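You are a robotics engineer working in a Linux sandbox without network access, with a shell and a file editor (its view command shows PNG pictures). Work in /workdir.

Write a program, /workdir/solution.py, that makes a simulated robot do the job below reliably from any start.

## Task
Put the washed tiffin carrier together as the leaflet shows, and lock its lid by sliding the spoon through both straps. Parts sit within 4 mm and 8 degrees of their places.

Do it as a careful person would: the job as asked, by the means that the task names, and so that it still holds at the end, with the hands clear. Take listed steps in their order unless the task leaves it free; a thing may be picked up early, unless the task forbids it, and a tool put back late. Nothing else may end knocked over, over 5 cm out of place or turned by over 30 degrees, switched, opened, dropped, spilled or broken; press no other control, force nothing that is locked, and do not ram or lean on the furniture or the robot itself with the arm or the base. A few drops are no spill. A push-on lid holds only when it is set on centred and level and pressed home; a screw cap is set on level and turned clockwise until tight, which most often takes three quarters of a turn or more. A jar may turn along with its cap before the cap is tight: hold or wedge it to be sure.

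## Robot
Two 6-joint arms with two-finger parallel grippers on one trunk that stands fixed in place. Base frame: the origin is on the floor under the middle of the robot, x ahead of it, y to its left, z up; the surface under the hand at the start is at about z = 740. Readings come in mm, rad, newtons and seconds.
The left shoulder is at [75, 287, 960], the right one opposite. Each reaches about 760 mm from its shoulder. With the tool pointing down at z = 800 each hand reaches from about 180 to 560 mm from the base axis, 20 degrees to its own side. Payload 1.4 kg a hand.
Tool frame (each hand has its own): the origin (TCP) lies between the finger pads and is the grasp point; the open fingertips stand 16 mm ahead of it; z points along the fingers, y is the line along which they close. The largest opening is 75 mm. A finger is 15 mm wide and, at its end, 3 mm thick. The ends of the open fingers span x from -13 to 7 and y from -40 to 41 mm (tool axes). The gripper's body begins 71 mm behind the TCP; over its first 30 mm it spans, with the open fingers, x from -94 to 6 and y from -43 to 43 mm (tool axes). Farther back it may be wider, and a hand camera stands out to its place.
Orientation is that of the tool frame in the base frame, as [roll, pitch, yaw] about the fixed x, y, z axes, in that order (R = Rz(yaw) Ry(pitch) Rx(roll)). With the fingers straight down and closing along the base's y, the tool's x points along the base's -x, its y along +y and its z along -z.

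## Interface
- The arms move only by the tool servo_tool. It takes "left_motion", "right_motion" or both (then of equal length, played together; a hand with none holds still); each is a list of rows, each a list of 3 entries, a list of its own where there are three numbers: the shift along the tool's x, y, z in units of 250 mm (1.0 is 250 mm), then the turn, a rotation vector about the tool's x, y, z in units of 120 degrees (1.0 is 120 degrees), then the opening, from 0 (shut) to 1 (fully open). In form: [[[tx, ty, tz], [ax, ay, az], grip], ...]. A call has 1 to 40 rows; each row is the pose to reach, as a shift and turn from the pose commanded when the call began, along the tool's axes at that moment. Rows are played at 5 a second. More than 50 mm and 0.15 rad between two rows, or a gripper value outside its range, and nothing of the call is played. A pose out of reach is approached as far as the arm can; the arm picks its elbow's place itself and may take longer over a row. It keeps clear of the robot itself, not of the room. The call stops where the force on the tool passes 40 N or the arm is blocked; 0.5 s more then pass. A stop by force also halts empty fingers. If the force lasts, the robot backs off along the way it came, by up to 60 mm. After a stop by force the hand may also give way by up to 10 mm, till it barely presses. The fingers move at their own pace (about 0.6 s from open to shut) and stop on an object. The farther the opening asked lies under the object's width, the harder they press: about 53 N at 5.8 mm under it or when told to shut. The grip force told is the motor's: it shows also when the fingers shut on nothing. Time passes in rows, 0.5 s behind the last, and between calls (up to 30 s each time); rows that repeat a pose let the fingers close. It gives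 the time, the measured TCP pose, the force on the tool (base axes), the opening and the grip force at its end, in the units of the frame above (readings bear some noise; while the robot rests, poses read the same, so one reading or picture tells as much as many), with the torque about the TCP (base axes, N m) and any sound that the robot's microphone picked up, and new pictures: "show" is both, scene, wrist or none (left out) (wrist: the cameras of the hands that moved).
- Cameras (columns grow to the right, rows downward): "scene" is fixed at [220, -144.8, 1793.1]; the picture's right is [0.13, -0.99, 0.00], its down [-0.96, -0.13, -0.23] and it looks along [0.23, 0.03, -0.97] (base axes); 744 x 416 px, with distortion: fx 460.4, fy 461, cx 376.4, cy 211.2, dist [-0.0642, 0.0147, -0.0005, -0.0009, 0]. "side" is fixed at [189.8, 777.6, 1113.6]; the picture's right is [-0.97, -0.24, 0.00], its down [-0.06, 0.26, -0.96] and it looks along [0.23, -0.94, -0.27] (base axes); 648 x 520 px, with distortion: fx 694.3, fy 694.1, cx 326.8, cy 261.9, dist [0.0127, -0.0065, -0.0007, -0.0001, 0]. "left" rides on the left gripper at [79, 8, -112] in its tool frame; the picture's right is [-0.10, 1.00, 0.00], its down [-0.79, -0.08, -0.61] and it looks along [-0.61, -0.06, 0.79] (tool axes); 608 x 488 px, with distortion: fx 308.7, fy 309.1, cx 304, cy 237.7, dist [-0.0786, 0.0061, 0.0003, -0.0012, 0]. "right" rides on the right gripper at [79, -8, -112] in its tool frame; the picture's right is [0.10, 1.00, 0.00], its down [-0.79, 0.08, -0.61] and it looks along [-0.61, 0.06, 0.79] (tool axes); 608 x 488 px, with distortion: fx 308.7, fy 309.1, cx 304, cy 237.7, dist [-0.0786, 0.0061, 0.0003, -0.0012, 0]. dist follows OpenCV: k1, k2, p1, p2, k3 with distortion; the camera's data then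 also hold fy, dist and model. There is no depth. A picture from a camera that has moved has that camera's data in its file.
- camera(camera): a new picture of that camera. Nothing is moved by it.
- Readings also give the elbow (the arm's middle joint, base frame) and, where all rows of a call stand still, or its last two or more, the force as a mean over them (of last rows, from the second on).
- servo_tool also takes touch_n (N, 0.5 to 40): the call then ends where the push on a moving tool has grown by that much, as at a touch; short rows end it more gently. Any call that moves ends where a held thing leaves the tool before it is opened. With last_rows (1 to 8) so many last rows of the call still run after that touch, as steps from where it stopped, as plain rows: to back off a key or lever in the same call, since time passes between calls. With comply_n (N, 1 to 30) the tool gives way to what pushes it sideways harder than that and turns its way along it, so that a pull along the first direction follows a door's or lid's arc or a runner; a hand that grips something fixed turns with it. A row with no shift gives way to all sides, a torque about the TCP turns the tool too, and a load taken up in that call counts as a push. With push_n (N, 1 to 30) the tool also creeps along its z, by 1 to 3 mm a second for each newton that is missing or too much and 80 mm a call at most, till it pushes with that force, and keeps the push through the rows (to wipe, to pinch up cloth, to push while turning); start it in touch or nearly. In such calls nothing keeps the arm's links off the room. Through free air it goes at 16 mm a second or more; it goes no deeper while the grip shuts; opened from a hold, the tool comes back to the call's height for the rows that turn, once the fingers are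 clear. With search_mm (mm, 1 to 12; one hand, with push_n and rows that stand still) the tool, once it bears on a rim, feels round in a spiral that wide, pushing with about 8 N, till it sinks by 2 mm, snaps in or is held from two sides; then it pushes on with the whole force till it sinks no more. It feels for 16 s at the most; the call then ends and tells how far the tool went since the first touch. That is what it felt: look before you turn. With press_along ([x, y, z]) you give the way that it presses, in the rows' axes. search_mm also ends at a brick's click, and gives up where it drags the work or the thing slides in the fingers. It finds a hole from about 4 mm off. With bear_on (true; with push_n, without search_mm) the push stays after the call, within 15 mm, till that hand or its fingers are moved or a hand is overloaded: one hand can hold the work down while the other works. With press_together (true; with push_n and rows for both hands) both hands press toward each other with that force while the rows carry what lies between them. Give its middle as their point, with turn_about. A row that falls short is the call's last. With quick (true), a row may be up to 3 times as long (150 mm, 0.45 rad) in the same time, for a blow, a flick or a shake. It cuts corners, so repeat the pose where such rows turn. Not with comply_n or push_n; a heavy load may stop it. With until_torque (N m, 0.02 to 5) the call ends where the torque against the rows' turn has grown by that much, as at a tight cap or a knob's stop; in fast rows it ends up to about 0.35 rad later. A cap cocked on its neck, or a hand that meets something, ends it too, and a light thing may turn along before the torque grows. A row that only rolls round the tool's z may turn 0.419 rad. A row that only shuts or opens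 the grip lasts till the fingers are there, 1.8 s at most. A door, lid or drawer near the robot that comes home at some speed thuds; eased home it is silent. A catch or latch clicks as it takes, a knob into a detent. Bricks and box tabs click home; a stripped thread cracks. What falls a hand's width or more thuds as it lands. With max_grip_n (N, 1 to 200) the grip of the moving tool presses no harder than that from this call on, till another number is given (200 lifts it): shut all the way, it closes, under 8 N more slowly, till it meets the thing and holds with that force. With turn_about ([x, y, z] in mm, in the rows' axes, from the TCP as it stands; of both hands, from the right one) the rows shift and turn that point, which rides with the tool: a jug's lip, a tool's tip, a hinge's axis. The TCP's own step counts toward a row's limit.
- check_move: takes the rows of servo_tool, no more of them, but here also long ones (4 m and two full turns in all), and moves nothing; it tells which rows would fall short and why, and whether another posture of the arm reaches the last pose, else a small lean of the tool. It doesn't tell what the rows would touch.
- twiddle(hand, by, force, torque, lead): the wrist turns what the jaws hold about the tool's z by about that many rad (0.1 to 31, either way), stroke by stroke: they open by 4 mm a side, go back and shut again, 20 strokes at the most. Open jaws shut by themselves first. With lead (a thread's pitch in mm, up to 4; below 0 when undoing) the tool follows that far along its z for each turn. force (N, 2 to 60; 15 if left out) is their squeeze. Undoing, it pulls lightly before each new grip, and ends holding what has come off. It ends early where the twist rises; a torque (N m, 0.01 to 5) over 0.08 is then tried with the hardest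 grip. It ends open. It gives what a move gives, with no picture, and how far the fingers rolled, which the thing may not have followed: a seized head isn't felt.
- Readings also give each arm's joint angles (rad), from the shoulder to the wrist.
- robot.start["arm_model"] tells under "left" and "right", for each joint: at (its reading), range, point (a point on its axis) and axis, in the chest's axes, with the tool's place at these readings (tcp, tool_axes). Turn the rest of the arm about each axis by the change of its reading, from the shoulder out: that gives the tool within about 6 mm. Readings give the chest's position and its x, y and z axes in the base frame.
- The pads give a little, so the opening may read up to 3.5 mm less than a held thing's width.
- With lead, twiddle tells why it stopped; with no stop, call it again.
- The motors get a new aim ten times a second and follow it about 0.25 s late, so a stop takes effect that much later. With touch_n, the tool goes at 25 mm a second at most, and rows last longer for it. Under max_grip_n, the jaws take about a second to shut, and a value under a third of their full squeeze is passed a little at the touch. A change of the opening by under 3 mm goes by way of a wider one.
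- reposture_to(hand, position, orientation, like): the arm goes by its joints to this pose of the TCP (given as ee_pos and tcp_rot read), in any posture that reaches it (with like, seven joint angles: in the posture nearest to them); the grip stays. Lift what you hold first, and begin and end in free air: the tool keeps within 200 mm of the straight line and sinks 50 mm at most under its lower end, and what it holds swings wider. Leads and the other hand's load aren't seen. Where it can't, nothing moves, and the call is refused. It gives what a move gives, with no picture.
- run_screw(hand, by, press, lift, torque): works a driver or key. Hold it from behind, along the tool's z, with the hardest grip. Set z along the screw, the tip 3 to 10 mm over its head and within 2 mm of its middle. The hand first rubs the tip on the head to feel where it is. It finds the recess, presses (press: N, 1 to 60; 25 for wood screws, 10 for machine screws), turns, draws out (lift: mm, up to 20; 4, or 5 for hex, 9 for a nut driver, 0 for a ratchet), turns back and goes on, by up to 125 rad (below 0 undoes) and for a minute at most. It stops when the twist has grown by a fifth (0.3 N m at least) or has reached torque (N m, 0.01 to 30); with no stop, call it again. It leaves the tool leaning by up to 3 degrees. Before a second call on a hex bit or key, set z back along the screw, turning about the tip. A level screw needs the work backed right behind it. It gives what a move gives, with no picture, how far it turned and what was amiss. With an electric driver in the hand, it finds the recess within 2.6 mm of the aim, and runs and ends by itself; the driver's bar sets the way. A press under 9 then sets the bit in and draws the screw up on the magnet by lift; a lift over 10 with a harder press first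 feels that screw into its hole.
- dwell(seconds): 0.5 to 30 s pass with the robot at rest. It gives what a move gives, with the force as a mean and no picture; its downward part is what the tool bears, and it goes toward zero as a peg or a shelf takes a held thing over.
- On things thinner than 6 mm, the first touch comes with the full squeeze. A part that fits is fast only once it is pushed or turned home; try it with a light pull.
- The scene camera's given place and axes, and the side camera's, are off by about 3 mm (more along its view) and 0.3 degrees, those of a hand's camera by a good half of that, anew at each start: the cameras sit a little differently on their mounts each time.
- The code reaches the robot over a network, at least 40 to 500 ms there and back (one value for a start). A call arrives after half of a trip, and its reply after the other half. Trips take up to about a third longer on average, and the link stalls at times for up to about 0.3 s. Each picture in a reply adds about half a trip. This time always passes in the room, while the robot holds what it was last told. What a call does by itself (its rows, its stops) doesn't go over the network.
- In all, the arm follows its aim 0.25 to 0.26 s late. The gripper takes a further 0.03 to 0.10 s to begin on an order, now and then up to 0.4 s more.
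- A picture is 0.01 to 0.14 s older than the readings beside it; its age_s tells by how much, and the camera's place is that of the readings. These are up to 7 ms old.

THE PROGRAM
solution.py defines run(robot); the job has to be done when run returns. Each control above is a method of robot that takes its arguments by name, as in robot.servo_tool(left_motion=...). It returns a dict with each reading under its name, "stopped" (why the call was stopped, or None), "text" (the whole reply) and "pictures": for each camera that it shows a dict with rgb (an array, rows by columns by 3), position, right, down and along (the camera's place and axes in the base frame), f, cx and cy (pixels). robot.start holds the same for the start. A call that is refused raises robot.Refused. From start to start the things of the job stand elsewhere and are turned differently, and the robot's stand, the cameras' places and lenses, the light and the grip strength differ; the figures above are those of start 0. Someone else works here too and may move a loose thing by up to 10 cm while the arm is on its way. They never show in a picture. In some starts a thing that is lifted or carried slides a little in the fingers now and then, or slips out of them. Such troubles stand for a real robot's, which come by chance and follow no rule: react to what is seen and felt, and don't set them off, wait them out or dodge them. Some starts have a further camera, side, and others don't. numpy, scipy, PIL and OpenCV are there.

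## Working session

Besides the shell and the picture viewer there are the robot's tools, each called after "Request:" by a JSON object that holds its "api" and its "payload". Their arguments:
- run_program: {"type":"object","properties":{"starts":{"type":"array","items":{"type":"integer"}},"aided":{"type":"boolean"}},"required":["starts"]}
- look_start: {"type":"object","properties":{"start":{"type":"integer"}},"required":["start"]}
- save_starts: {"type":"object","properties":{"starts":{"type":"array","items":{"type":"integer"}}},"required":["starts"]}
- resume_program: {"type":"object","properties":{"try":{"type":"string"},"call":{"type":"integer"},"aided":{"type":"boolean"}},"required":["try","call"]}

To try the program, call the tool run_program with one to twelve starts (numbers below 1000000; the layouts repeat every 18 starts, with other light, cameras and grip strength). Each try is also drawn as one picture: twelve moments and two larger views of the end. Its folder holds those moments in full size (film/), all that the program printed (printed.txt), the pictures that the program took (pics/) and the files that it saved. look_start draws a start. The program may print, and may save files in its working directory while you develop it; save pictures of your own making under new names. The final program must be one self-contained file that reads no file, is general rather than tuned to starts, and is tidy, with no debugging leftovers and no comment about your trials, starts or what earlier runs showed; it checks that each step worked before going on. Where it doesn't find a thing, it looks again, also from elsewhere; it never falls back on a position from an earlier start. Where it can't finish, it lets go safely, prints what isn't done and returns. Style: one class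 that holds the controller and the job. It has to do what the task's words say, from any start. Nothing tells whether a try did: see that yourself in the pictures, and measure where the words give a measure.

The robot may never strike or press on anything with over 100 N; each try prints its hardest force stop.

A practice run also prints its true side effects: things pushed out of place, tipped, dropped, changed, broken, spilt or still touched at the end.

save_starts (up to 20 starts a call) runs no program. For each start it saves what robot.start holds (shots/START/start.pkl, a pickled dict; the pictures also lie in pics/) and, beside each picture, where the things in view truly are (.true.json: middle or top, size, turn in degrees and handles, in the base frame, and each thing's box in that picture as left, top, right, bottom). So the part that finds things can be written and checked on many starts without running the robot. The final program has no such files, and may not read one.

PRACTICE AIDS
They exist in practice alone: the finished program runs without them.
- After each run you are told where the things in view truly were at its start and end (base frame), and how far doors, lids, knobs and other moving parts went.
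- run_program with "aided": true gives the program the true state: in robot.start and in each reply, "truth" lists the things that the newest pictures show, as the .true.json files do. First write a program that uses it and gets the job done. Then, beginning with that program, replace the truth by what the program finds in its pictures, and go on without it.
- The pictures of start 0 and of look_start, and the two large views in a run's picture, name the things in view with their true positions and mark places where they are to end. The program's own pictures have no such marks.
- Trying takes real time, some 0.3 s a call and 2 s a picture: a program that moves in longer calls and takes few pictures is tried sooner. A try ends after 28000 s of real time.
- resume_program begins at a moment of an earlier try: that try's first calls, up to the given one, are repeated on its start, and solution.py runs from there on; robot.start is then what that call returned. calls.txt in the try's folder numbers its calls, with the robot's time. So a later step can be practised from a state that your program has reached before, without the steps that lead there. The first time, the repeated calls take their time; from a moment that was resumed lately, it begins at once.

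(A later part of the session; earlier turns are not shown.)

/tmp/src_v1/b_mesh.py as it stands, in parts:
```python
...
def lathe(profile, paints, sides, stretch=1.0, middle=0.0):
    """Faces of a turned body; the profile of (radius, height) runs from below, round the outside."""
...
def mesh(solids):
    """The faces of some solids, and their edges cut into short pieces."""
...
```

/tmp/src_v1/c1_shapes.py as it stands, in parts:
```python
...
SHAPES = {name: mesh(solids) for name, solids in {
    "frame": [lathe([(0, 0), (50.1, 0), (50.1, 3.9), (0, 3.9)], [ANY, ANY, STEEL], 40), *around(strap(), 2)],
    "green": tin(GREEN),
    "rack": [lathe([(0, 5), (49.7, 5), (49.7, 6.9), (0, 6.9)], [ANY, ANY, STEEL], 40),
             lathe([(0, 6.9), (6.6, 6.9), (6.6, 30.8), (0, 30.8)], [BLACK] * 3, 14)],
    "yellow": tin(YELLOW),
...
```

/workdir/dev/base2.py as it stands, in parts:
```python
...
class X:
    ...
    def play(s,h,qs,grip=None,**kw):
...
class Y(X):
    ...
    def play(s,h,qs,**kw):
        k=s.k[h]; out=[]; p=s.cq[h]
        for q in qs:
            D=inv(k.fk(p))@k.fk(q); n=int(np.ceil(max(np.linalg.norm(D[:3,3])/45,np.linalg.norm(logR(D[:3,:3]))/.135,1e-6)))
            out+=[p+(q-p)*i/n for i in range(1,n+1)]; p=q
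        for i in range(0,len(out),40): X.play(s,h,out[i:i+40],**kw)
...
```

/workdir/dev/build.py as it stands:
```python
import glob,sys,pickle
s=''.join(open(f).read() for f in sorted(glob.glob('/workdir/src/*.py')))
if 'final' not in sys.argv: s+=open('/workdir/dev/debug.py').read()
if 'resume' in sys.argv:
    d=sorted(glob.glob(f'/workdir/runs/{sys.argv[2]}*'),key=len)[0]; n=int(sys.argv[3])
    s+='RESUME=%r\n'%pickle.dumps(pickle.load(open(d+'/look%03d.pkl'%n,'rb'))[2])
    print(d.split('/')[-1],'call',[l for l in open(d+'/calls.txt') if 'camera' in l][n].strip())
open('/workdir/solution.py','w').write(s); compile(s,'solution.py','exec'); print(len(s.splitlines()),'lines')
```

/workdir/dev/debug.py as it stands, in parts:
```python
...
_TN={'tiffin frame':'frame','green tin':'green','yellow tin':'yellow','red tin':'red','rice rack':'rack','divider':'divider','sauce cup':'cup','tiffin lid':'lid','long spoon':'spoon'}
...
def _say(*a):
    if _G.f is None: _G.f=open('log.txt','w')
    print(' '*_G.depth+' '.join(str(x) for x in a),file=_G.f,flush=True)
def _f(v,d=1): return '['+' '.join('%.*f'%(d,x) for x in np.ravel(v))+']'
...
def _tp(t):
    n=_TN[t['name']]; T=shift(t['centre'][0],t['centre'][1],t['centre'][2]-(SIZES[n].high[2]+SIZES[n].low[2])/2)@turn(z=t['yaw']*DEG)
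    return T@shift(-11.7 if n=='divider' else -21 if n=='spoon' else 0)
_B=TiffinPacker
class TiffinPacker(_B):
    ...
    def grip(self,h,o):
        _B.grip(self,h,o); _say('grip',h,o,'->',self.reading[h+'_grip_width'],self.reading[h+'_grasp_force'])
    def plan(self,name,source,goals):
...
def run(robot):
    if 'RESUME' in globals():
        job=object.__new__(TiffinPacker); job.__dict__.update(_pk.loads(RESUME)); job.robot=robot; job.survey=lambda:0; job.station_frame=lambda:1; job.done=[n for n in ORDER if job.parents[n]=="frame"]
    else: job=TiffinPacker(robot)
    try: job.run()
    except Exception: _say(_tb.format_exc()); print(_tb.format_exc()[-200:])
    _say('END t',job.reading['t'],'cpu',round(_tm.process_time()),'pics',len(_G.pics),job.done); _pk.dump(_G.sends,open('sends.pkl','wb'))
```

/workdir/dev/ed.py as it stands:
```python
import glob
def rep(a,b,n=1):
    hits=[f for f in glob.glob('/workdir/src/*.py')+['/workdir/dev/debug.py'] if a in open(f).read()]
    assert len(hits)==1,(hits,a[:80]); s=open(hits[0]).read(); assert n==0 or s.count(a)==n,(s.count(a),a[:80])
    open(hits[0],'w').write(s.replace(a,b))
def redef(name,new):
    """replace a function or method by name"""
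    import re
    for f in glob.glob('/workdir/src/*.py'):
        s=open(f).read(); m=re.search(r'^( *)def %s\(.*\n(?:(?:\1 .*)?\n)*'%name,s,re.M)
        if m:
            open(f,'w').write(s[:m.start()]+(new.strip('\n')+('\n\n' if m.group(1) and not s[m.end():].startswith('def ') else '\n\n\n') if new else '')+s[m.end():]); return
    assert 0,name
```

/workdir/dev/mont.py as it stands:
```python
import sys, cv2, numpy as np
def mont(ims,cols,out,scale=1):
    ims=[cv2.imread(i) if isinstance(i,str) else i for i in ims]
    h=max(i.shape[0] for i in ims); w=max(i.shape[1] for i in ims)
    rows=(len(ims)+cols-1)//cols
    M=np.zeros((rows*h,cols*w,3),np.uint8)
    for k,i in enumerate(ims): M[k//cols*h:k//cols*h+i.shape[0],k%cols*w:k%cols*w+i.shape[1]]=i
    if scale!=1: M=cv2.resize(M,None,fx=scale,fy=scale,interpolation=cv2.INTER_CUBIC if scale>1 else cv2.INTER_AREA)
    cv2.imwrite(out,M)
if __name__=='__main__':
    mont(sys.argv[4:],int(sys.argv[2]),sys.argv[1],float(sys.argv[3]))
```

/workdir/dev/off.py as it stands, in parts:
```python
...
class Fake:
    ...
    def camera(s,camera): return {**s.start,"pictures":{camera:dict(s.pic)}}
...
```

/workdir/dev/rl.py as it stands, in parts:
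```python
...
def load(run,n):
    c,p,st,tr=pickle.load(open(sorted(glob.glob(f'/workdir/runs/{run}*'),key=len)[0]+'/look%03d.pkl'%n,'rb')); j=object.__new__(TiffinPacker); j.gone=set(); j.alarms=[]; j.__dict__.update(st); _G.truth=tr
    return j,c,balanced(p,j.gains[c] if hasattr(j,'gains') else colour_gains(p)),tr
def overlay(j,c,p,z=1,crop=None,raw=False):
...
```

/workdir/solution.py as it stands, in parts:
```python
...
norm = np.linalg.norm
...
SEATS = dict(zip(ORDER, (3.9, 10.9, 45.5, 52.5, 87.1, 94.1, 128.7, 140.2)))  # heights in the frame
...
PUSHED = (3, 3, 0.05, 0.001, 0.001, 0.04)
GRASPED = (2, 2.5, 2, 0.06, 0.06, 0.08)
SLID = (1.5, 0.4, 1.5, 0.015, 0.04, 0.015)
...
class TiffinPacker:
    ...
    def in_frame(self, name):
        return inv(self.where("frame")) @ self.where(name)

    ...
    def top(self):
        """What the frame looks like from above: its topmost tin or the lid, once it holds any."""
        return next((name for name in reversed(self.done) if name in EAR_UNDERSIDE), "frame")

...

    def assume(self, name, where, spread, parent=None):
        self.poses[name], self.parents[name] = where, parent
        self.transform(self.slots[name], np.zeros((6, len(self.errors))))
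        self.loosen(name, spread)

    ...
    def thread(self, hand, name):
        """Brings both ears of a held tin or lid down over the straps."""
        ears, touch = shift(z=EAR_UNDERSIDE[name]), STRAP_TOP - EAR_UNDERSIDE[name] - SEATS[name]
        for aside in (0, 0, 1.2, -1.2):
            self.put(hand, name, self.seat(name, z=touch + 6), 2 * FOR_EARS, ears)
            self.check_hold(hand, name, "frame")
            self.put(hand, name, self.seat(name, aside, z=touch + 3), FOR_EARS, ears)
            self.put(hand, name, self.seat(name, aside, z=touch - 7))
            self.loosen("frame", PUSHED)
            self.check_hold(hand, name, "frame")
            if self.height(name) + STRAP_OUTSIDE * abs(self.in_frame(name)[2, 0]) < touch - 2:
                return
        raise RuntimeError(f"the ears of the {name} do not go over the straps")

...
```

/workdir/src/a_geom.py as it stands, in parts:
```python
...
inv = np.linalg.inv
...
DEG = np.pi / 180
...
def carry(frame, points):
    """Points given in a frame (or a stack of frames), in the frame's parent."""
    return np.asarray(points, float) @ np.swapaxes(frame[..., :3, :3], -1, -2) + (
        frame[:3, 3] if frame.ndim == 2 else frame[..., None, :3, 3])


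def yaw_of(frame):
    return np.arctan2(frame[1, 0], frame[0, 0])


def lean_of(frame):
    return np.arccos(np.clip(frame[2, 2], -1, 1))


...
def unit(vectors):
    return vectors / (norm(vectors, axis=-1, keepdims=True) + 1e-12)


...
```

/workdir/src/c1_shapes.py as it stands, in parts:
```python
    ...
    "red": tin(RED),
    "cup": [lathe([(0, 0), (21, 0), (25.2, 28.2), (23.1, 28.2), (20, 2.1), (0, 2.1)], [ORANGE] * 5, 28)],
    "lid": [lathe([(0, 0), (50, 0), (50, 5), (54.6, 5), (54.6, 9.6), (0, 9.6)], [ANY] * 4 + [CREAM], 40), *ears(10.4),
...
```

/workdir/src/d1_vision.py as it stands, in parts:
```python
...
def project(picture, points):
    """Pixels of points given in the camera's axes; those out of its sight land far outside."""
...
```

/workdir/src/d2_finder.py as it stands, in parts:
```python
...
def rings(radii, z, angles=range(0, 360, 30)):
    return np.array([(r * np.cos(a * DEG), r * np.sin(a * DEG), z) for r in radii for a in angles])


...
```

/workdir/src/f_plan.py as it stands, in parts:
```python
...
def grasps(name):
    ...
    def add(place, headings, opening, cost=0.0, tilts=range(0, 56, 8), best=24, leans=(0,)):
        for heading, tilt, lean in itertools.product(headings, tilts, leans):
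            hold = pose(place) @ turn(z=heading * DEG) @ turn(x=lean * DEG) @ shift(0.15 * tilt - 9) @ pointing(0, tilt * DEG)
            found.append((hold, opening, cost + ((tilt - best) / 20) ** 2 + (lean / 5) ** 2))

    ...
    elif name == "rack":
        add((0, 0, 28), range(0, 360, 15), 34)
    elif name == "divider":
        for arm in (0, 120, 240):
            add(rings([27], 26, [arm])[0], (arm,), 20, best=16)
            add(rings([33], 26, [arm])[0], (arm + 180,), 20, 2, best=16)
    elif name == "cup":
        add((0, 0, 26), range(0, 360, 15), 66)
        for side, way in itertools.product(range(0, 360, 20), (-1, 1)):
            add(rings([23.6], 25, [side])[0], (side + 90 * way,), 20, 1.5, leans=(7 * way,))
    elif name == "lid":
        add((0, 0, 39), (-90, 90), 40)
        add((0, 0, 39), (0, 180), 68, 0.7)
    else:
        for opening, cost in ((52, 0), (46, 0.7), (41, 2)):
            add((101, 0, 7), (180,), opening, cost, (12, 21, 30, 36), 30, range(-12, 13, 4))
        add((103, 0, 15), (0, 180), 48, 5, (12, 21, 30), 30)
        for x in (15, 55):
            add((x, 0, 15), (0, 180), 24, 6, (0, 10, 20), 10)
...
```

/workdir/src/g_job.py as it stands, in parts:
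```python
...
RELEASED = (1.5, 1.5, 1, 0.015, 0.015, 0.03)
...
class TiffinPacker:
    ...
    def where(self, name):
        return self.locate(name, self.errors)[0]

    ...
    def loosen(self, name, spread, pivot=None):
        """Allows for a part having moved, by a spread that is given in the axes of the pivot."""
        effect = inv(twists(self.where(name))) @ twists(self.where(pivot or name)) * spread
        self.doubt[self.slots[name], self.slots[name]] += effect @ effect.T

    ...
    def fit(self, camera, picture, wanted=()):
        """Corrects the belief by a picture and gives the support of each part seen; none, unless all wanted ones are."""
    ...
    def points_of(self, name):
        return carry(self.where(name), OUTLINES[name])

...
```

```bash
cd /workdir && for r in 027_start13 027_start17 027_start3 027_start15; do awk '/> lower .* cup/{f=1} /> install lid/{f=0} f' runs/$r/log.txt | sed 's/^ *//' | cut -c1-170; echo; done
```

```text
> lower left cup c333 t720
fit#72 left OK fra:52/77/75 cup:37/67/0
cup hold [-4.7 -3.0 26.0] lean 0.9 rel [2.9 1.0 84.9][-1.0 -0.1 0.3] frame [457.9 -40.8 739.9] TRUE [2.0 1.0 85.2] yaw 2 tilt 2
settle [-1.4 0.7 -0.6][0.2 0.2 0.2]
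settle [0.2 0.0 0.7][0.1 -0.1 -0.1]
fit#73 left OK fra:73/75/75 cup:38/67/0
settle [-0.7 1.8 0.8][-0.1 0.2 0.1] x2 [-0.6 -0.3 -0.9][-0.7 -0.1 0.0]
settle [-1.0 1.3 0.4][0.4 0.2 0.3]
fit#74 left OK fra:96/78/81 cup:26/74/0
settle [-0.0 1.5 0.1][0.4 0.1 -0.0] x1 [0.2 0.1 -0.3][0.0 0.0 -0.2]
put [0.7 0.2 2.6][0.0 -0.1 0.0] F [0.1, 0.7, 1.2]
grip left 66 -> 66.1 0.1
fit#75 left OK cup:64/73/0
cup rel [1.6 0.7 0.0][0.2 -0.3 -0.7] frame [457.9 -40.7 739.8] TRUE [1.0 0.0 1.2] yaw 2 tilt 0

> lower right cup c263 t532
fit#62 right OK fra:80/79/79 cup:43/64/0
cup hold [5.1 -5.2 27.1] lean 1.2 rel [-2.0 -0.9 85.1][1.2 0.0 0.1] frame [426.3 -21.4 740.0] TRUE [-2.0 -1.0 85.2] yaw -1 tilt 2
settle [-1.0 -0.4 -1.3][-0.2 -0.1 0.0]
settle [-0.2 0.0 -0.7][-0.1 -0.1 -0.0]
fit#63 right OK fra:99/78/80 cup:42/61/0
settle [0.5 -0.6 -1.8][-0.3 -0.1 0.0]
settle [0.3 0.5 0.6][-0.0 -0.0 -0.2]
fit#64 right OK fra:119/77/80 cup:43/59/0 spo:16/78/76
settle [0.7 -0.4 -0.0][-0.1 -0.1 0.2]
put [0.7 0.4 4.0][0.2 -0.1 -0.1] F [1.0, -1.0, 2.7]
grip right 66 -> 65.8 0.0
fit#65 right OK cup:67/72/0
cup rel [1.8 1.0 0.1][0.2 -0.4 0.2] frame [425.7 -20.2 740.0] TRUE [2.0 1.0 1.2] yaw -1 tilt 0

> lower right cup c298 t596
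fit#70 right OK fra:83/80/77 cup:50/50/0
cup hold [2.4 -1.8 26.5] lean 0.4 rel [-1.5 -1.5 81.7][-0.3 -0.3 0.3] frame [424.6 -21.2 740.1] TRUE [-3.0 -0.9 81.2] yaw 2 tilt 1
settle [0.3 -0.2 -2.2][-0.1 -0.2 0.1]
settle [1.1 -0.2 -1.4][-0.1 -0.2 0.0]
fit#71 right OK fra:112/77/78 cup:49/53/0 spo:10/70/70
settle [0.1 -0.2 1.6][-0.1 -0.1 0.0]
settle [-1.4 0.5 0.8][0.1 0.2 -0.1]
fit#72 right OK fra:128/74/75 cup?50/45/0 spo:12/67/72
settle [-0.6 0.2 1.1][-0.0 0.1 -0.0]
put [0.6 0.4 5.0][0.1 -0.0 -0.1] F [-0.5, -0.1, 4.1]
put [-1.2 1.6 4.7][0.3 0.2 -0.2] F [-0.3, 0.6, 1.3]
grip right 66 -> 66.2 0.2
fit#73 right OK cup:71/69/0
cup rel [-2.4 5.9 -0.2][0.4 0.0 -1.2] frame [423.4 -20.4 740.1] TRUE [-0.9 6.0 1.2] yaw 1 tilt 0
> install cup c317 t635
> inspect cup c317 t635
fit#74 left OK cup:29/78/0
cup rel [-1.5 6.3 0.3][0.3 -0.2 -1.3] frame [423.9 -20.8 740.1] TRUE [-0.9 6.0 1.2] yaw 1 tilt 0
fit#75 right OK cup:59/68/0
cup rel [-2.0 6.2 0.8][0.7 0.2 -1.3] frame [423.9 -21.3 740.1] TRUE [-0.9 6.0 1.2] yaw 1 tilt 0
> pick cup  c325 t659
plan cup 2.5 left [-0 -5 26] tilt 24 [424 -21 834] 1.2s
fit#76 left OK cup:67/75/0
cup rel [-1.8 6.0 0.6][0.2 0.1 -1.7] frame [423.8 -21.2 740.1] TRUE [-0.9 6.0 1.2] yaw 1 tilt 0
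fit#77 left OK cup:62/61/0
cup rel [-1.6 6.0 0.6][0.2 0.1 -1.8] frame [423.7 -21.4 740.1] TRUE [-0.9 6.0 1.2] yaw 1 tilt 0
settle [0.3 4.2 1.6][-0.5 0.4 -0.5] x1 [1.7 1.5 0.9][-0.3 0.3 0.1]
settle [-1.2 -0.4 -1.0][0.1 -0.1 -0.0]
grip left 0 -> 48.2 56.5
fit#78 left OK cup:42/59/0
cup hold [0.9 -6.0 26.8] lean 1.3 rel [-0.0 4.8 74.4][-1.1 -0.7 -0.8] frame [423.8 -21.4 740.1] TRUE [0.1 5.0 74.2] yaw 2 tilt 1
plan cup 1.6 left [1 -6 27] tilt 25 [424 -21 834] 0.1s
> lower left cup c338 t688
fit#79 left OK fra:86/77/74 cup:40/64/0
cup hold [-3.7 -5.0 26.9] lean 0.1 rel [0.4 1.8 84.0][-0.1 -0.1 0.3] frame [423.8 -21.4 740.1] TRUE [1.0 2.0 84.2] yaw -2 tilt 1
settle [0.8 -0.2 -1.8][-0.1 0.1 -0.1]
settle [-0.3 0.0 0.7][-0.1 -0.0 0.0]
fit#80 left OK fra:88/79/78 cup:40/61/0 lid:16/82/81 spo:49/87/87
settle [0.6 0.6 1.1][0.3 -0.2 0.0]
settle [0.9 0.9 -0.3][0.1 -0.3 -0.0]
fit#81 left OK fra:114/77/80 cup:42/50/0 spo:54/87/86
settle [-0.0 -0.4 0.9][-0.1 0.0 -0.2]
put [0.2 0.2 4.1][0.1 -0.1 -0.2] F [0.4, 0.0, 3.7]
grip left 66 -> 66.2 0.0
fit#82 left OK cup:69/76/0
cup rel [0.5 0.8 0.1][0.2 -0.2 0.6] frame [423.7 -21.6 740.1] TRUE [1.0 -0.0 1.2] yaw 2 tilt 0

> lower right cup c307 t673
fit#66 right OK fra:85/78/75 cup:41/67/0
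cup hold [4.6 -2.9 24.4] lean 1.1 rel [0.9 -1.7 85.9][-0.4 -0.9 -0.1] frame [424.8 -24.1 740.1] TRUE [1.0 -2.0 86.2] yaw -0 tilt 1
settle [-0.4 -1.7 2.0][-0.1 -0.2 0.1]
settle [0.8 0.2 -0.2][-0.1 -0.0 -0.1]
fit#67 right OK fra:97/78/82 cup:40/68/0
settle [-0.4 0.6 0.8][0.1 0.1 -0.2]
settle [1.0 -0.9 -1.2][-0.2 -0.2 0.0]
fit#68 right OK fra:129/76/79 cup:34/64/0
settle [-0.2 -1.8 -1.2][0.0 0.2 0.1] x2 [0.2 -0.3 -1.0][0.3 0.0 -0.3]
put [0.9 -1.8 3.1][-0.2 -0.2 -0.1] F [0.3, -0.5, 3.8]
grip right 66 -> 66.2 0.0
fit#69 right OK cup:67/72/0
cup rel [0.5 -1.0 0.0][0.2 -0.2 -0.5] frame [424.5 -23.8 740.0] TRUE [1.0 -1.0 1.2] yaw -0 tilt 0
```

```bash
cd /workdir && cat > /tmp/a.py <<'E'
exec(open('/workdir/dev/rl.py').read())
ims=[]
for run,n in (('027_start3',70),('027_start3',72),('027_start17',62),('027_start3',77),('027_start3',73),('027_start17',60)):
    j,c,p,tr=load(run,n); j.fit(c,p)
    px=project(p,carry(inv(j.where(c+' camera')),j.points_of('cup'))).mean(0).astype(int)
    ims.append(overlay(j,c,p,3.2,(px[0]-85,max(0,px[1]-70),px[0]+85,max(0,px[1]-70)+140)))
mont(ims,3,'/workdir/v/b.png')
E
python3 /tmp/a.py
```

```text
(no output)
```

View /workdir/v/b.png

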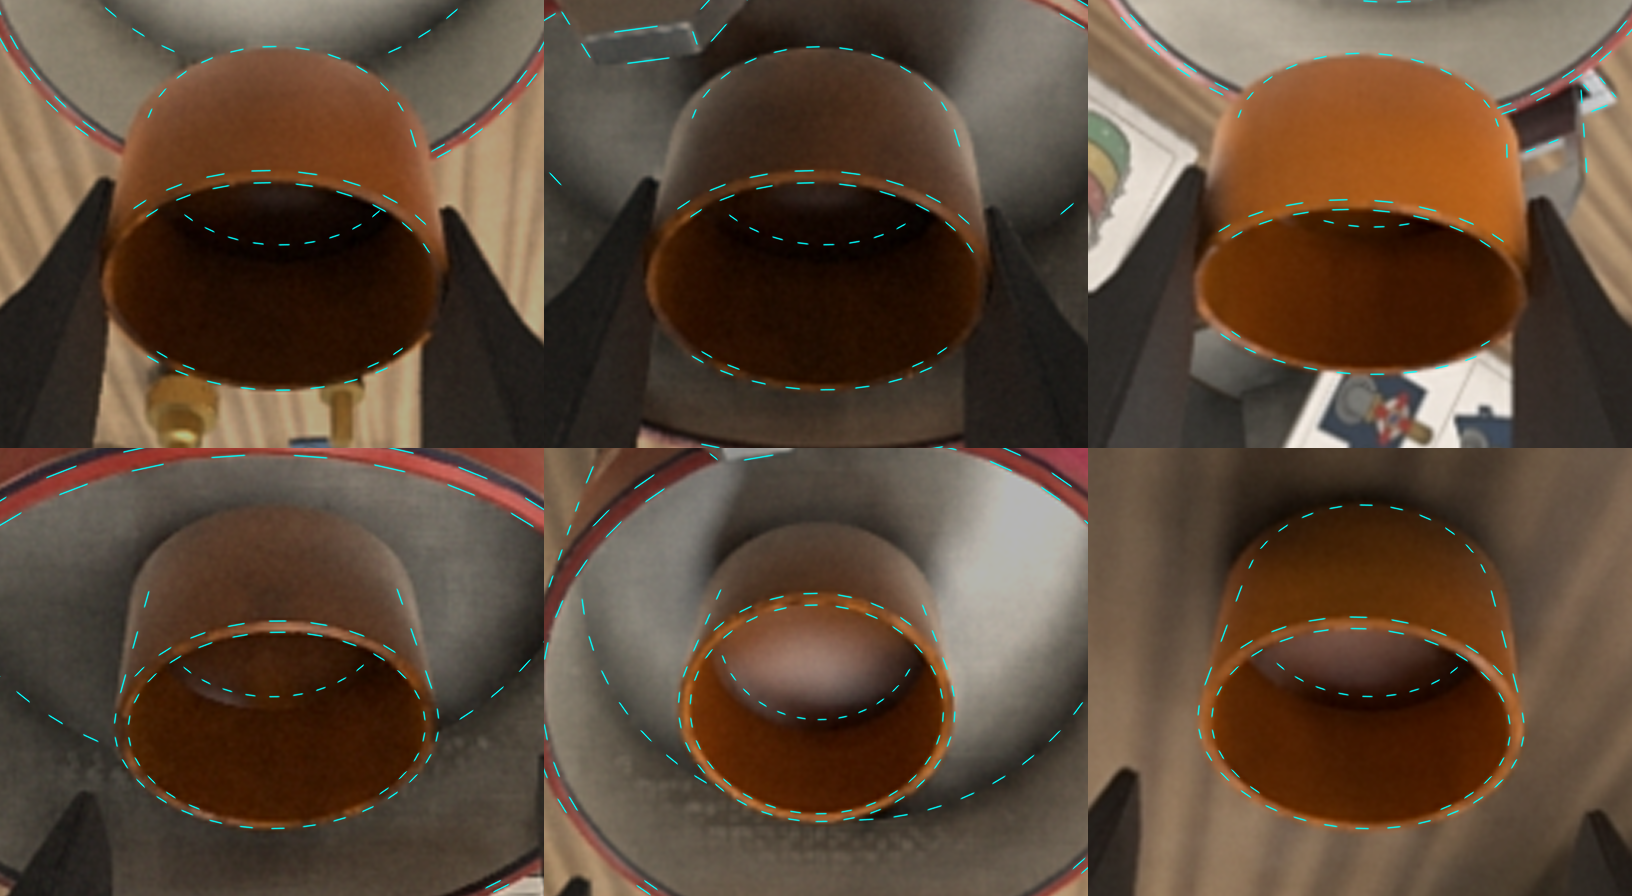

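```bash
cd /workdir && cat > /tmp/a.py <<'E'
exec(open('/workdir/dev/rl.py').read())
import multiprocessing as mp
L=(('027_start3',70),('027_start3',72),('027_start17',62),('027_start3',77),('027_start3',73),('027_start17',60),('027_start13',72),('027_start13',11),('027_start13',12),('027_start15',66),('027_start15',64),('027_start15',69))
print(load(*L[0])[3]['cup'])
def one(a):
    R,r,z0,zf,rf,H=a
    SHAPES['cup']=mesh([lathe([(0,0),(rf,0),(rf,z0),(R,z0),(R,H),(r,H),(r,zf),(0,zf)],[ANY]*3+[ORANGE]*4,28)]); s=[]
    for run,n in L:
        j,c,p,tr=load(run,n); j.loosen('cup',RELEASED if j.parents['cup'] else (1,1,.3,0,0,0)); s.append(_B.fit(j,c,p).get('cup',.4))
    return a,round(np.mean(s),3)
with mp.Pool(2) as P:
    for r in P.map(one,[(25.1,23,z0,zf,15,28.1) for z0,zf in ((0.1,2),(1,2),(2,2),(2,3),(3,3),(4,3),(3,4))]): print(r)
E
python3 /tmp/a.py
```

```text
{'name': 'sauce cup', 'centre': [423.0, -18.0, 929.0], 'size': [50.0, 49.0, 28.0], 'yaw': -32.0, 'tilt': 1, 'foot_top_z': [915.0, 944.0]}
((25.1, 23, 0.1, 2, 15, 28.1), np.float64(0.584))
((25.1, 23, 1, 2, 15, 28.1), np.float64(0.618))
((25.1, 23, 2, 2, 15, 28.1), np.float64(0.62))
((25.1, 23, 2, 3, 15, 28.1), np.float64(0.617))
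((25.1, 23, 3, 3, 15, 28.1), np.float64(0.622))
((25.1, 23, 4, 3, 15, 28.1), np.float64(0.639))
((25.1, 23, 3, 4, 15, 28.1), np.float64(0.609))
```

```bash
cd /workdir && cat > /tmp/b.py <<'E'
exec(open('/workdir/dev/rl.py').read())
ims=[]
for run,n in (('027_start17',62),('027_start13',12),('027_start13',13),('027_start15',65)):
    j,c,p,tr=load(run,n); j.fit(c,p)
    px=project(p,carry(inv(j.where(c+' camera')),j.points_of('cup'))).mean(0).astype(int)
    p['rgb']=255*(p['rgb']/255)**.7
    ims.append(overlay(j,c,p,5.5,(px[0]-68,max(0,px[1]-60),px[0]+68,max(0,px[1]-60)+75),True))
mont(ims,2,'/workdir/v/b.png')
E
python3 /tmp/b.py
```

```text
(no output)
```

View /workdir/v/b.png

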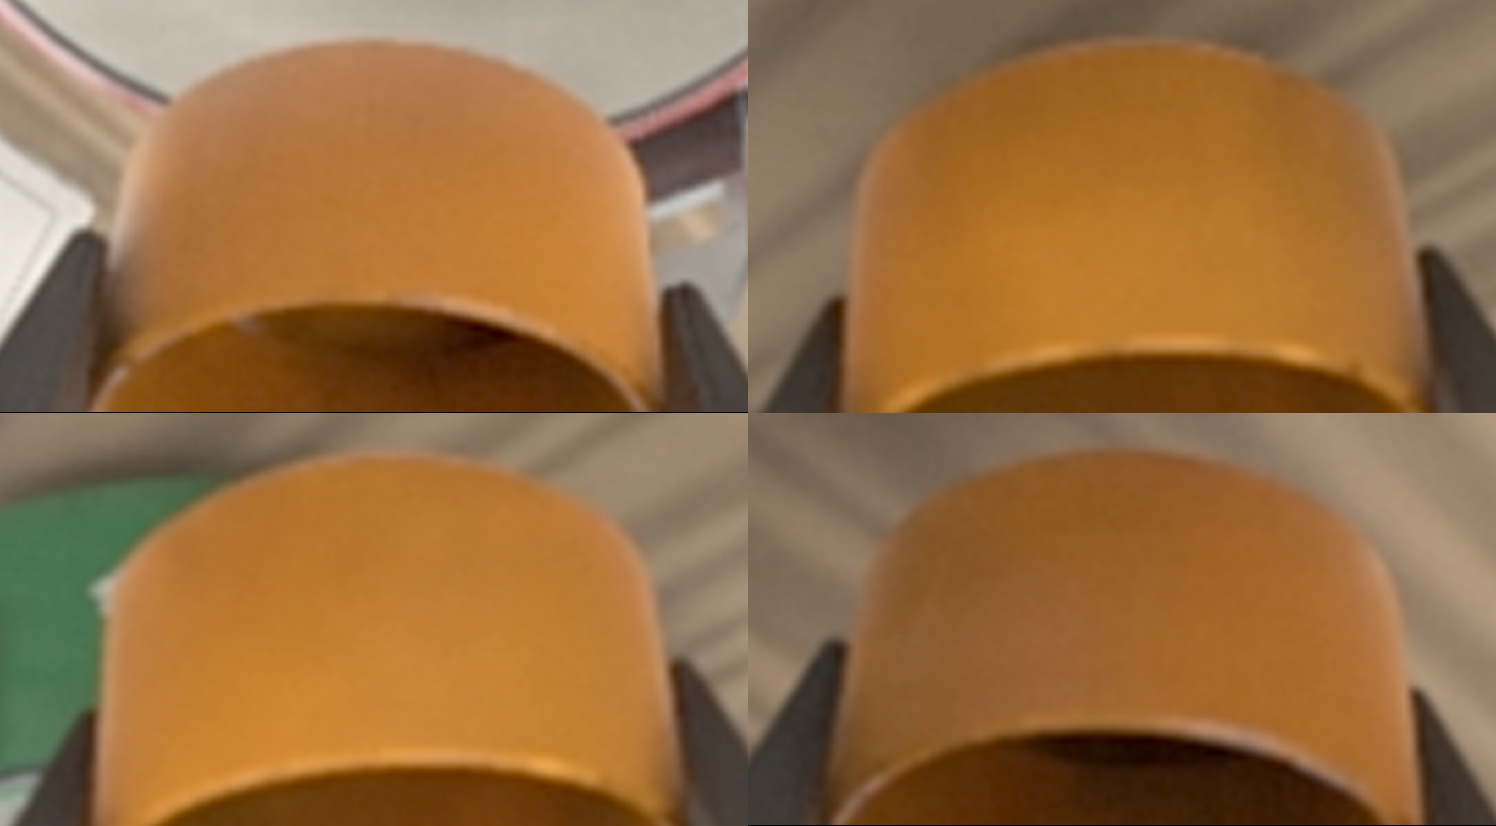

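```bash
cd /workdir && cat > /tmp/a.py <<'E'
exec(open('/workdir/dev/rl.py').read())
import multiprocessing as mp
L=(('027_start3',70),('027_start3',72),('027_start17',62),('027_start3',77),('027_start3',73),('027_start17',60),('027_start13',72),('027_start13',11),('027_start13',12),('027_start15',66),('027_start15',64),('027_start15',69))
def shape(a):
    Rb,z0,R,r,H,zf=a
    return mesh([lathe([(0,0),(15,0),(Rb,z0),(R,H),(r,H),(Rb-R+r,zf),(0,zf)],[ANY]*2+[ORANGE]*4,28)])
def one(x):
    a,(run,n)=x
    SHAPES['cup']=shape(a)
    j,c,p,tr=load(run,n); j.loosen('cup',RELEASED if j.parents['cup'] else (1,1,.3,0,0,0))
    return _B.fit(j,c,p).get('cup',.4)
with mp.Pool(2) as P:
    f=lambda a: np.mean(P.map(one,[(a,l) for l in L]))
    a=np.array([24.5,3.5,25.1,23.1,28.1,2.5]); best=f(a); print(best)
    for st in (1,1,.5,.3):
        for d in (*np.diag([1,1,.5,.5,1,1]),np.array([1,1,0,0,0,0]),np.array([0,0,.5,.5,0,0])):
            for s in (1,-1):
                v=f(a+s*st*d)
                if v>best+.001: best,a=v,a+s*st*d; break
        print(a,best,flush=True)
E
time python3 /tmp/a.py
```

```text
0.6698255696027334
[24.5  3.5 24.6 23.1 28.1  2.5] 0.6866242873469334
[24.5  3.5 24.6 23.1 28.1  2.5] 0.6866242873469334
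[24.    3.   24.6  23.35 28.1   2.5 ] 0.6927168313624583
[24.    3.   24.75 23.35 28.1   2.8 ] 0.6979816371439124
real	2m3.189s
user	3m37.643s
sys	0m4.784s
```

```bash
cd /workdir && cat > /tmp/b.py <<'E'
exec(open('/workdir/dev/rl.py').read())
import multiprocessing as mp,re
def shape(a):
    Rb,z0,R,r,H,zf=a
    return mesh([lathe([(0,0),(15,0),(Rb,z0),(R,H),(r,H),(Rb-R+r,zf),(0,zf)],[ANY]*2+[ORANGE]*4,28)])
L=[]
for d in glob.glob('/workdir/runs/027*'):
    t=open(d+'/log.txt').read()
    for m in re.finditer(r'> lower \w+ cup.*\n *fit#(\d+)',t): L+=[(d.split('/')[-1],int(m.group(1))+k) for k in (0,2)]
def one(x):
    a,(run,n)=x
    if a: SHAPES['cup']=shape(a)
    j,c,p,tr=load(run,n); j.loosen('cup',(2,2,2,.03,.03,.03)); s=_B.fit(j,c,p).get('cup',.4)
    T=(_tp(tr['cup'])-_tp(tr['frame']))[:3,3]; E=(j.where('cup')-j.where('frame'))[:3,3]
    v=unit((j.where('cup')-j.where(c+' camera'))[:2,3])
    return (E-T)[:2]@v,(E-T)[:2]@(-v[1],v[0]),(E-T)[2]+.6,s,lean_of(j.where('cup'))/DEG-tr['cup']['tilt']
for a in (None,(24,3,24.75,23.35,28.1,2.8),(24.5,3.5,25,23.2,28,2.5),(25,4,25,23.2,28,3),(23,1.5,25,23.2,28,2.5)):
    with mp.Pool(2) as P: r=np.array(P.map(one,[(a,l) for l in L]))
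    print(a,r.mean(0),r.std(0))
SHAPES['cup']=shape((24,3,24.75,23.35,28.1,2.8))
ims=[]
for run,n in (('027_start3',70),('027_start17',62)):
    j,c,p,tr=load(run,n);  j.loosen('cup',(2,2,2,.03,.03,.03)); j.fit(c,p)
    px=project(p,carry(inv(j.where(c+' camera')),j.points_of('cup'))).mean(0).astype(int)
    ims.append(overlay(j,c,p,6,(px[0]-65,max(0,px[1]-56),px[0]+65,max(0,px[1]-56)+122)))
mont(ims,2,'/workdir/v/b.png')
E
python3 /tmp/b.py
```

```text
None [-0.41  0.07  0.34  0.64 -0.26] [1.08 0.64 0.56 0.11 0.63]
(24, 3, 24.75, 23.35, 28.1, 2.8) [0.07 0.16 0.21 0.66 0.13] [1.08 0.51 0.7  0.11 0.59]
(24.5, 3.5, 25, 23.2, 28, 2.5) [ 0.07  0.16  0.17  0.64 -0.02] [1.59 0.61 0.82 0.09 0.53]
(25, 4, 25, 23.2, 28, 3) [0.22 0.06 0.05 0.63 0.03] [1.77 0.76 0.89 0.09 0.52]
(23, 1.5, 25, 23.2, 28, 2.5) [ 0.25  0.18  0.17  0.65 -0.22] [0.94 0.51 0.7  0.13 0.66]
```

View /workdir/v/b.png

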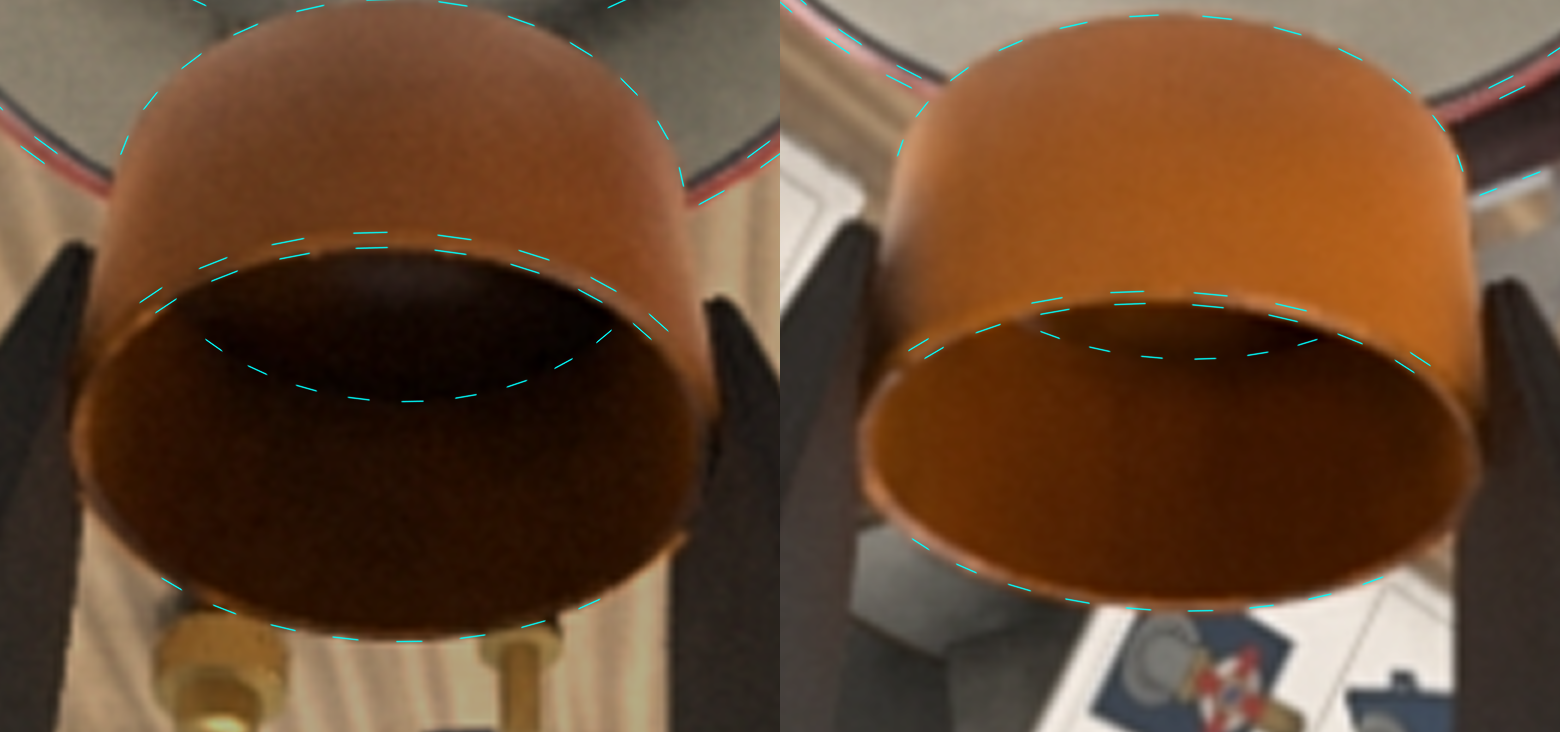

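```bash
cd /workdir && for r in 027_start14 027_start16 027_start2 027_start23 019_start10; do awk '/> lower .* cup/{f=1} /> inspect|> install lid/{f=0} f' runs/$r/log.txt | sed 's/^ *//' | tail -8 | grep -v "^fit\|^>\|^grip" | cut -c1-150; echo; done; grep -h -A3 "^ *put" runs/027*/log.txt | grep -c .; for p in green rack yellow divider red lid; do echo -n "$p: "; for d in runs/027*; do awk "/> lower .* $p/{f=1} /> install/{f=0} f" $d/log.txt | grep -B5 -m1 "grip" | tac | awk '/put/{n++} /settle/{exit} END{printf "%d ", n}'; grep "^ *$p rel" $d/log.txt | tail -1 | sed 's/.*TRUE//; s/yaw.*//; s/\.0//g' | tr -d '\n'; done; echo; done
```

```text
settle [-0.4 -0.9 -1.8][-0.1 -0.1 -0.1]
settle [-0.1 0.0 -0.1][-0.0 -0.1 -0.0]
put [2.0 2.5 3.5][0.6 -0.3 -0.1] F [-1.4, -0.5, 0.5]
cup rel [3.1 0.9 0.4][0.1 -0.2 0.6] frame [426.0 -21.6 739.9] TRUE [3.0 -0.0 1.2] yaw 1 tilt 0

settle [-0.3 1.1 1.0][0.2 0.1 0.0]
settle [0.3 0.6 1.4][0.1 -0.1 -0.0]
put [0.3 -0.5 4.0][0.0 -0.2 -0.0] F [-0.3, 1.2, 3.3]
cup rel [-2.6 -2.1 0.0][0.1 -0.4 0.2] frame [424.2 -21.6 740.0] TRUE [-2.0 -2.0 1.2] yaw -2 tilt 0

settle [0.0 -0.1 -1.6][-0.1 -0.1 0.0]
settle [-0.6 0.2 -0.2][0.0 0.1 0.0]
put [0.0 0.9 3.1][0.3 0.0 -0.1] F [-1.0, -1.7, 0.1]
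cup rel [2.3 2.4 0.3][0.4 -0.2 0.3] frame [468.4 -4.8 740.0] TRUE [4.0 -0.2 1.2] yaw -1 tilt 0

settle [-0.5 0.3 -1.4][-0.1 -0.0 0.1]
settle [-0.4 0.8 0.5][0.1 -0.1 0.1]
settle [1.0 0.9 1.7][0.4 -0.4 0.0] x2 [0.4 0.7 1.4][0.5 -0.2 -0.2]
put [0.7 1.0 3.0][0.3 -0.3 -0.0] F [-1.6, 0.6, -0.2]
cup rel [-0.6 2.5 -0.2][0.1 -0.5 0.1] frame [444.8 -4.7 740.0] TRUE [-2.0 2.0 1.2] yaw 1 tilt 0

settle [-0.8 -0.2 0.7][-0.0 -0.1 -0.1]
settle [0.6 0.9 1.8][0.1 0.1 0.1]
settle [1.9 0.9 0.8][-0.2 0.1 -0.2] x1 [-0.6 -0.8 1.6][-0.3 0.7 0.8]
put [-0.1 0.7 3.5][0.2 0.6 0.0] F [-0.5, 0.1, 2.4]
cup rel [1.1 2.5 0.2][0.3 0.2 0.9] frame [501.3 -26.1 740.1] TRUE [3.0 3.0 1.2] yaw 1 tilt 0

706
green: 1  [0 2 0.6] 1  [1 0 0.6] 1  [0 0 0.6] 1  [2 -2 0.6] 1  [-1 0 0.6] 1  [0 0 0.6] 1  [1.1 0.9 0.6] 1  [1 -1 0.6] 1  [0 0 0.6] 
rack: 1  [-2 1 -2.4] 1  [-1 1 -2.4] 1  [-2 0 -2.4] 1  [1 -2 -2.4] 1  [0 0 -2.4] 1  [0 1 -2.4] 1  [1.1 0.9 -2.4] 1  [1 2 -2.4] 1  [1 -1 -2.4] 
yellow: 1  [0 0 1] 1  [1 0 1] 1  [0 1 1] 1  [-1 0 1] 1  [1 2 1] 1  [1 0 1] 1  [-0.9 1.1 1] 1  [1 0 1] 1  [-1 -1 1.1] 
divider: 1  [-1.2 1.1 0.4] 1  [0.3 -1.8 0.4] 1  [-1 3 0.4] 1  [0.3 1 0.4] 1  [0.3 0.6 0.4] 1  [-0.2 0.9 0.4] 1  [-0.6 0.2 0.4] 1  [-2.7 1 0.4] 1  [1.3 -0.2 0.5] 
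red: 1  [-1 0 1.4] 1  [-1 -1 1.4] 1  [0 0 1.4] 1  [1 0 1.4] 1  [0 -1 1.4] 1  [0 -1 1.4] 1  [-0.9 1.1 1.4] 1  [-1 0 1.4] 1  [-0 -1 1.5] 
lid: 0 1  [0 -1 0.2] 1  [-0 0 0.2] 1  [1 -1 0.2] 2  [1 1 0.2] 1  [-1 -1 0.2] 1  [2 -0.1 0.2] 1  [-1 -1 0.2] 2  [1 1 0.2] 
```

```bash
cd /workdir && cat > /tmp/e.py <<'E'
exec(open('/workdir/dev/ed.py').read())
rep("""[lathe([(0, 0), (21, 0), (25.2, 28.2), (23.1, 28.2), (20, 2.1), (0, 2.1)], [ORANGE] * 5, 28)]""",
"""[lathe([(0, 0), (15, 0), (23.7, 2.6), (24.8, 28.1), (23.3, 28.1), (22.2, 2.8), (0, 2.8)],
                  [ANY, ANY, ORANGE, ORANGE, ANY, ANY], 36)]""")
rep("""            add(rings([23.6], 25, [side])[0], (side + 90 * way,), 20, 1.5, leans=(7 * way,))
""","""            add(rings([24], 25, [side])[0], (side - 90, side + 90), 20, 3)
""")
rep("for side, way in itertools.product(range(0, 360, 20), (-1, 1)):","for side in range(0, 360, 20):")
E
python3 /tmp/e.py; cat > /tmp/a.py <<'E'
exec(open('/workdir/dev/rl.py').read())
for n in range(58,81):
    try: j,c,p,tr=load('027_start2',n)
    except: break
    if 'frame' not in tr: continue
    s=_B.fit(j,c,p)
    print(n,c,j.load(c),'frame true',tr['frame']['centre'][:2],tr['frame']['yaw'],'est',_f(j.where('frame')[:2,3]),'%.1f'%(yaw_of(j.where('frame'))/DEG),'%.2f'%s.get('frame',0),*[(k,tr[k]['centre'][:2],_f(j.where(k)[:2,3])) for k in ('red','cup') if k in tr])
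E
python3 /tmp/a.py | sed "s/\.0\b//g; s/[',]//g"
```

```text
58 left red frame true [473 -5] -87 est [470.9 -3.3] -86.7 0.73 (red [474 -6] [471.9 -3.9]) (cup [630 -73] [627.6 -70.4])
59 left red frame true [473 -5] -87 est [470.8 -3.3] -86.7 0.74 (red [474 -6] [472.1 -3.8]) (cup [630 -73] [627.6 -70.4])
60 left None frame true [473 -5] -87 est [470.7 -3.3] -86.6 0.76 (red [474 -4] [472 -1.5]) (cup [630 -73] [627.6 -70.4])
61 right None frame true [473 -5] -87 est [470.8 -3.4] -86.6 0.00 (red [474 -4] [472 -1.6]) (cup [630 -73] [627.7 -70.3])
62 right None frame true [473 -5] -87 est [470.8 -3.4] -86.6 0.00 (red [474 -4] [472.1 -1.6]) (cup [630 -73] [629.1 -72.1])
63 right cup frame true [473 -5] -87 est [470.8 -3.4] -86.6 0.00 (red [474 -4] [472.1 -1.6]) (cup [633 -77] [628.8 -74.6])
64 right cup frame true [473 -5] -87 est [470.8 -3.7] -86.6 0.80 (red [474 -4] [472.1 -2.2]) (cup [471 -2] [466.7 0.4])
65 right cup frame true [473 -5] -87 est [469.6 -2.9] -86.3 0.77 (red [474 -4] [470.8 -1.4]) (cup [474 -7] [469.9 -4.2])
66 right cup frame true [473 -5] -87 est [470.8 -3.7] -86.6 0.75 (red [474 -4] [471.9 -2.3]) (cup [470 -3] [469 -1.4])
67 right None frame true [473 -5] -87 est [468.4 -4.8] -82.6 0.63 (red [473 -6] [469.4 -3.5]) (cup [473 -9] [470.1 -6.8])
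68 left None frame true [473 -5] -87 est [469.5 -4.6] -82.8 0.47 (red [473 -6] [470.3 -3.5]) (cup [473 -9] [471.1 -7.6])
69 right None frame true [473 -5] -87 est [469.7 -4.7] -82.6 0.66 (red [473 -6] [470.3 -3.8]) (cup [473 -9] [471.1 -6.8])
70 right None frame true [473 -5] -87 est [469.9 -4.7] -82.6 0.51 (red [473 -6] [470.4 -3.8]) (cup [473 -9] [471.3 -6.8])
71 right None frame true [473 -5] -87 est [470 -4.7] -82.6 0.49 (red [473 -6] [470.4 -3.8]) (cup [473 -9] [471.3 -6.8])
72 scene None frame true [473 -5] -87 est [470.2 -4.8] -82.6 0.74 (red [473 -6] [470.6 -3.9]) (cup [473 -9] [471.5 -6.8])
73 right None frame true [473 -5] -87 est [470.2 -4.7] -82.6 0.55 (red [473 -6] [470.5 -3.9]) (cup [473 -9] [471.4 -6.7])
74 right None frame true [473 -5] -87 est [470.2 -4.7] -82.6 0.00 (red [473 -6] [470.5 -3.9]) (cup [473 -9] [471.5 -6.8])
75 right None frame true [473 -5] -87 est [470.2 -4.7] -82.6 0.00 (red [473 -6] [470.5 -3.9]) (cup [473 -9] [471.5 -6.8])
76 right lid frame true [473 -5] -87 est [470.2 -4.7] -82.6 0.00 (red [473 -6] [470.5 -3.9]) (cup [473 -9] [471.5 -6.8])
77 right lid frame true [473 -5] -87 est [470.4 -4.8] -82.6 0.84 (red [473 -6] [470.8 -4]) (cup [473 -9] [471.3 -7])
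78 right lid frame true [473 -5] -87 est [470.3 -4.8] -82.6 0.00 (red [473 -6] [470.8 -4.1]) (cup [473 -9] [471.3 -6.9])
79 right lid frame true [473 -5] -87 est [470.5 -5.5] -84.9 0.67 (red [473 -6] [471 -4.9]) (cup [473 -9] [471.5 -7.6])
80 right lid frame true [473 -5] -87 est [470.4 -5.4] -85.6 0.76 (red [473 -6] [470.9 -4.8]) (cup [473 -9] [471.4 -7.4])
```

```bash
cd /workdir && grep -n "plan cup" runs/027_start{2,14,16,23}/log.txt runs/019_start10/log.txt | cut -c1-120; cat > /tmp/e.py <<'E'
exec(open('/workdir/dev/ed.py').read())
rep('self.loosen("frame", PUSHED)','self.jostle()',0)
rep('''    def assume(self, name,''','''    def jostle(self):
        """Allows for the frame having been pushed, and its tins within their play."""
        self.loosen("frame", PUSHED)
        for name in self.done:
            self.loosen(name, SHAKEN)

    def assume(self, name,''')
rep('''GRASPED = (2,''','''SHAKEN = (0.8, 0.8, 0, 0, 0, 0.008)
GRASPED = (2,''')
rep('''        _B.grip(self,h,o); _say(''','''        def tell(w):
            n=self.load(h)
            if o and n in ('cup','rack','divider') and norm(self.in_frame(n)[:2,3])<20:
                tr={_TN[t['name']]:t for t in self.robot.camera(camera=h).get('truth') or [] if t['name'] in _TN}
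                if n in tr and 'frame' in tr: _say(w,n,'world est',_f((self.where(n)-self.where('frame'))[:3,3]-(0,0,SEATS[n])),'true',_f((_tp(tr[n])-_tp(tr['frame']))[:3,3]-(0,0,SEATS[n]),0),tr[n]['tilt'],'tin',tr[self.top()]['centre'],'toolx',_f(self.where(h)[:2,0]))
        tell('BEFORE'); _B.grip(self,h,o); tell('AFTER'); _say(''')
E
python3 /tmp/e.py; sed -i "s/job=object.__new__(TiffinPacker); job.__dict__/job=object.__new__(TiffinPacker); job.gone=set(); job.alarms=[]; job.__dict__/" dev/debug.py; python3 dev/build.py resume 027_start2 63; echo "ORDER=ORDER[:6]" >> solution.py
```

```text
runs/027_start2/log.txt:228:  plan cup 3.8 right [-3 -1 26] tilt 40 [471 -3 834] 0.4s
runs/027_start2/log.txt:236: plan cup 3.3 right [-3 0 25] tilt 41 [471 -3 834] 0.1s
runs/027_start14/log.txt:240:  plan cup 5.6 left [-3 2 26] tilt 40 [426 -22 834] 0.6s
runs/027_start14/log.txt:248: plan cup 2.9 left [-3 1 28] tilt 40 [426 -22 834] 0.1s
runs/027_start16/log.txt:199:  plan cup 1.2 right [-5 -5 26] tilt 16 [424 -21 834] 2.2s
runs/027_start16/log.txt:207: plan cup 1.0 right [-5 -4 26] tilt 17 [424 -21 834] 0.1s
runs/027_start23/log.txt:18:   plan cup 0.7 left [-4 0 26] tilt 32 [404 188 740] 0.5s
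runs/027_start23/log.txt:26:  plan cup 0.5 left [-6 1 24] tilt 32 [428 120 740] 0.0s
runs/027_start23/log.txt:182:  plan cup 3.5 left [-3 -1 26] tilt 40 [445 -3 834] 1.4s
runs/027_start23/log.txt:190: plan cup 3.1 left [-4 -1 26] tilt 41 [446 -3 834] 0.1s
runs/019_start10/log.txt:182:  plan cup 6.4 right [0 -2 26] tilt 48 [501 -26 834] 0.2s
runs/019_start10/log.txt:189: plan cup 3.9 right [0 -2 26] tilt 47 [501 -26 834] 0.1s
027_start2 call 279 641.4 s camera
1744 lines
```

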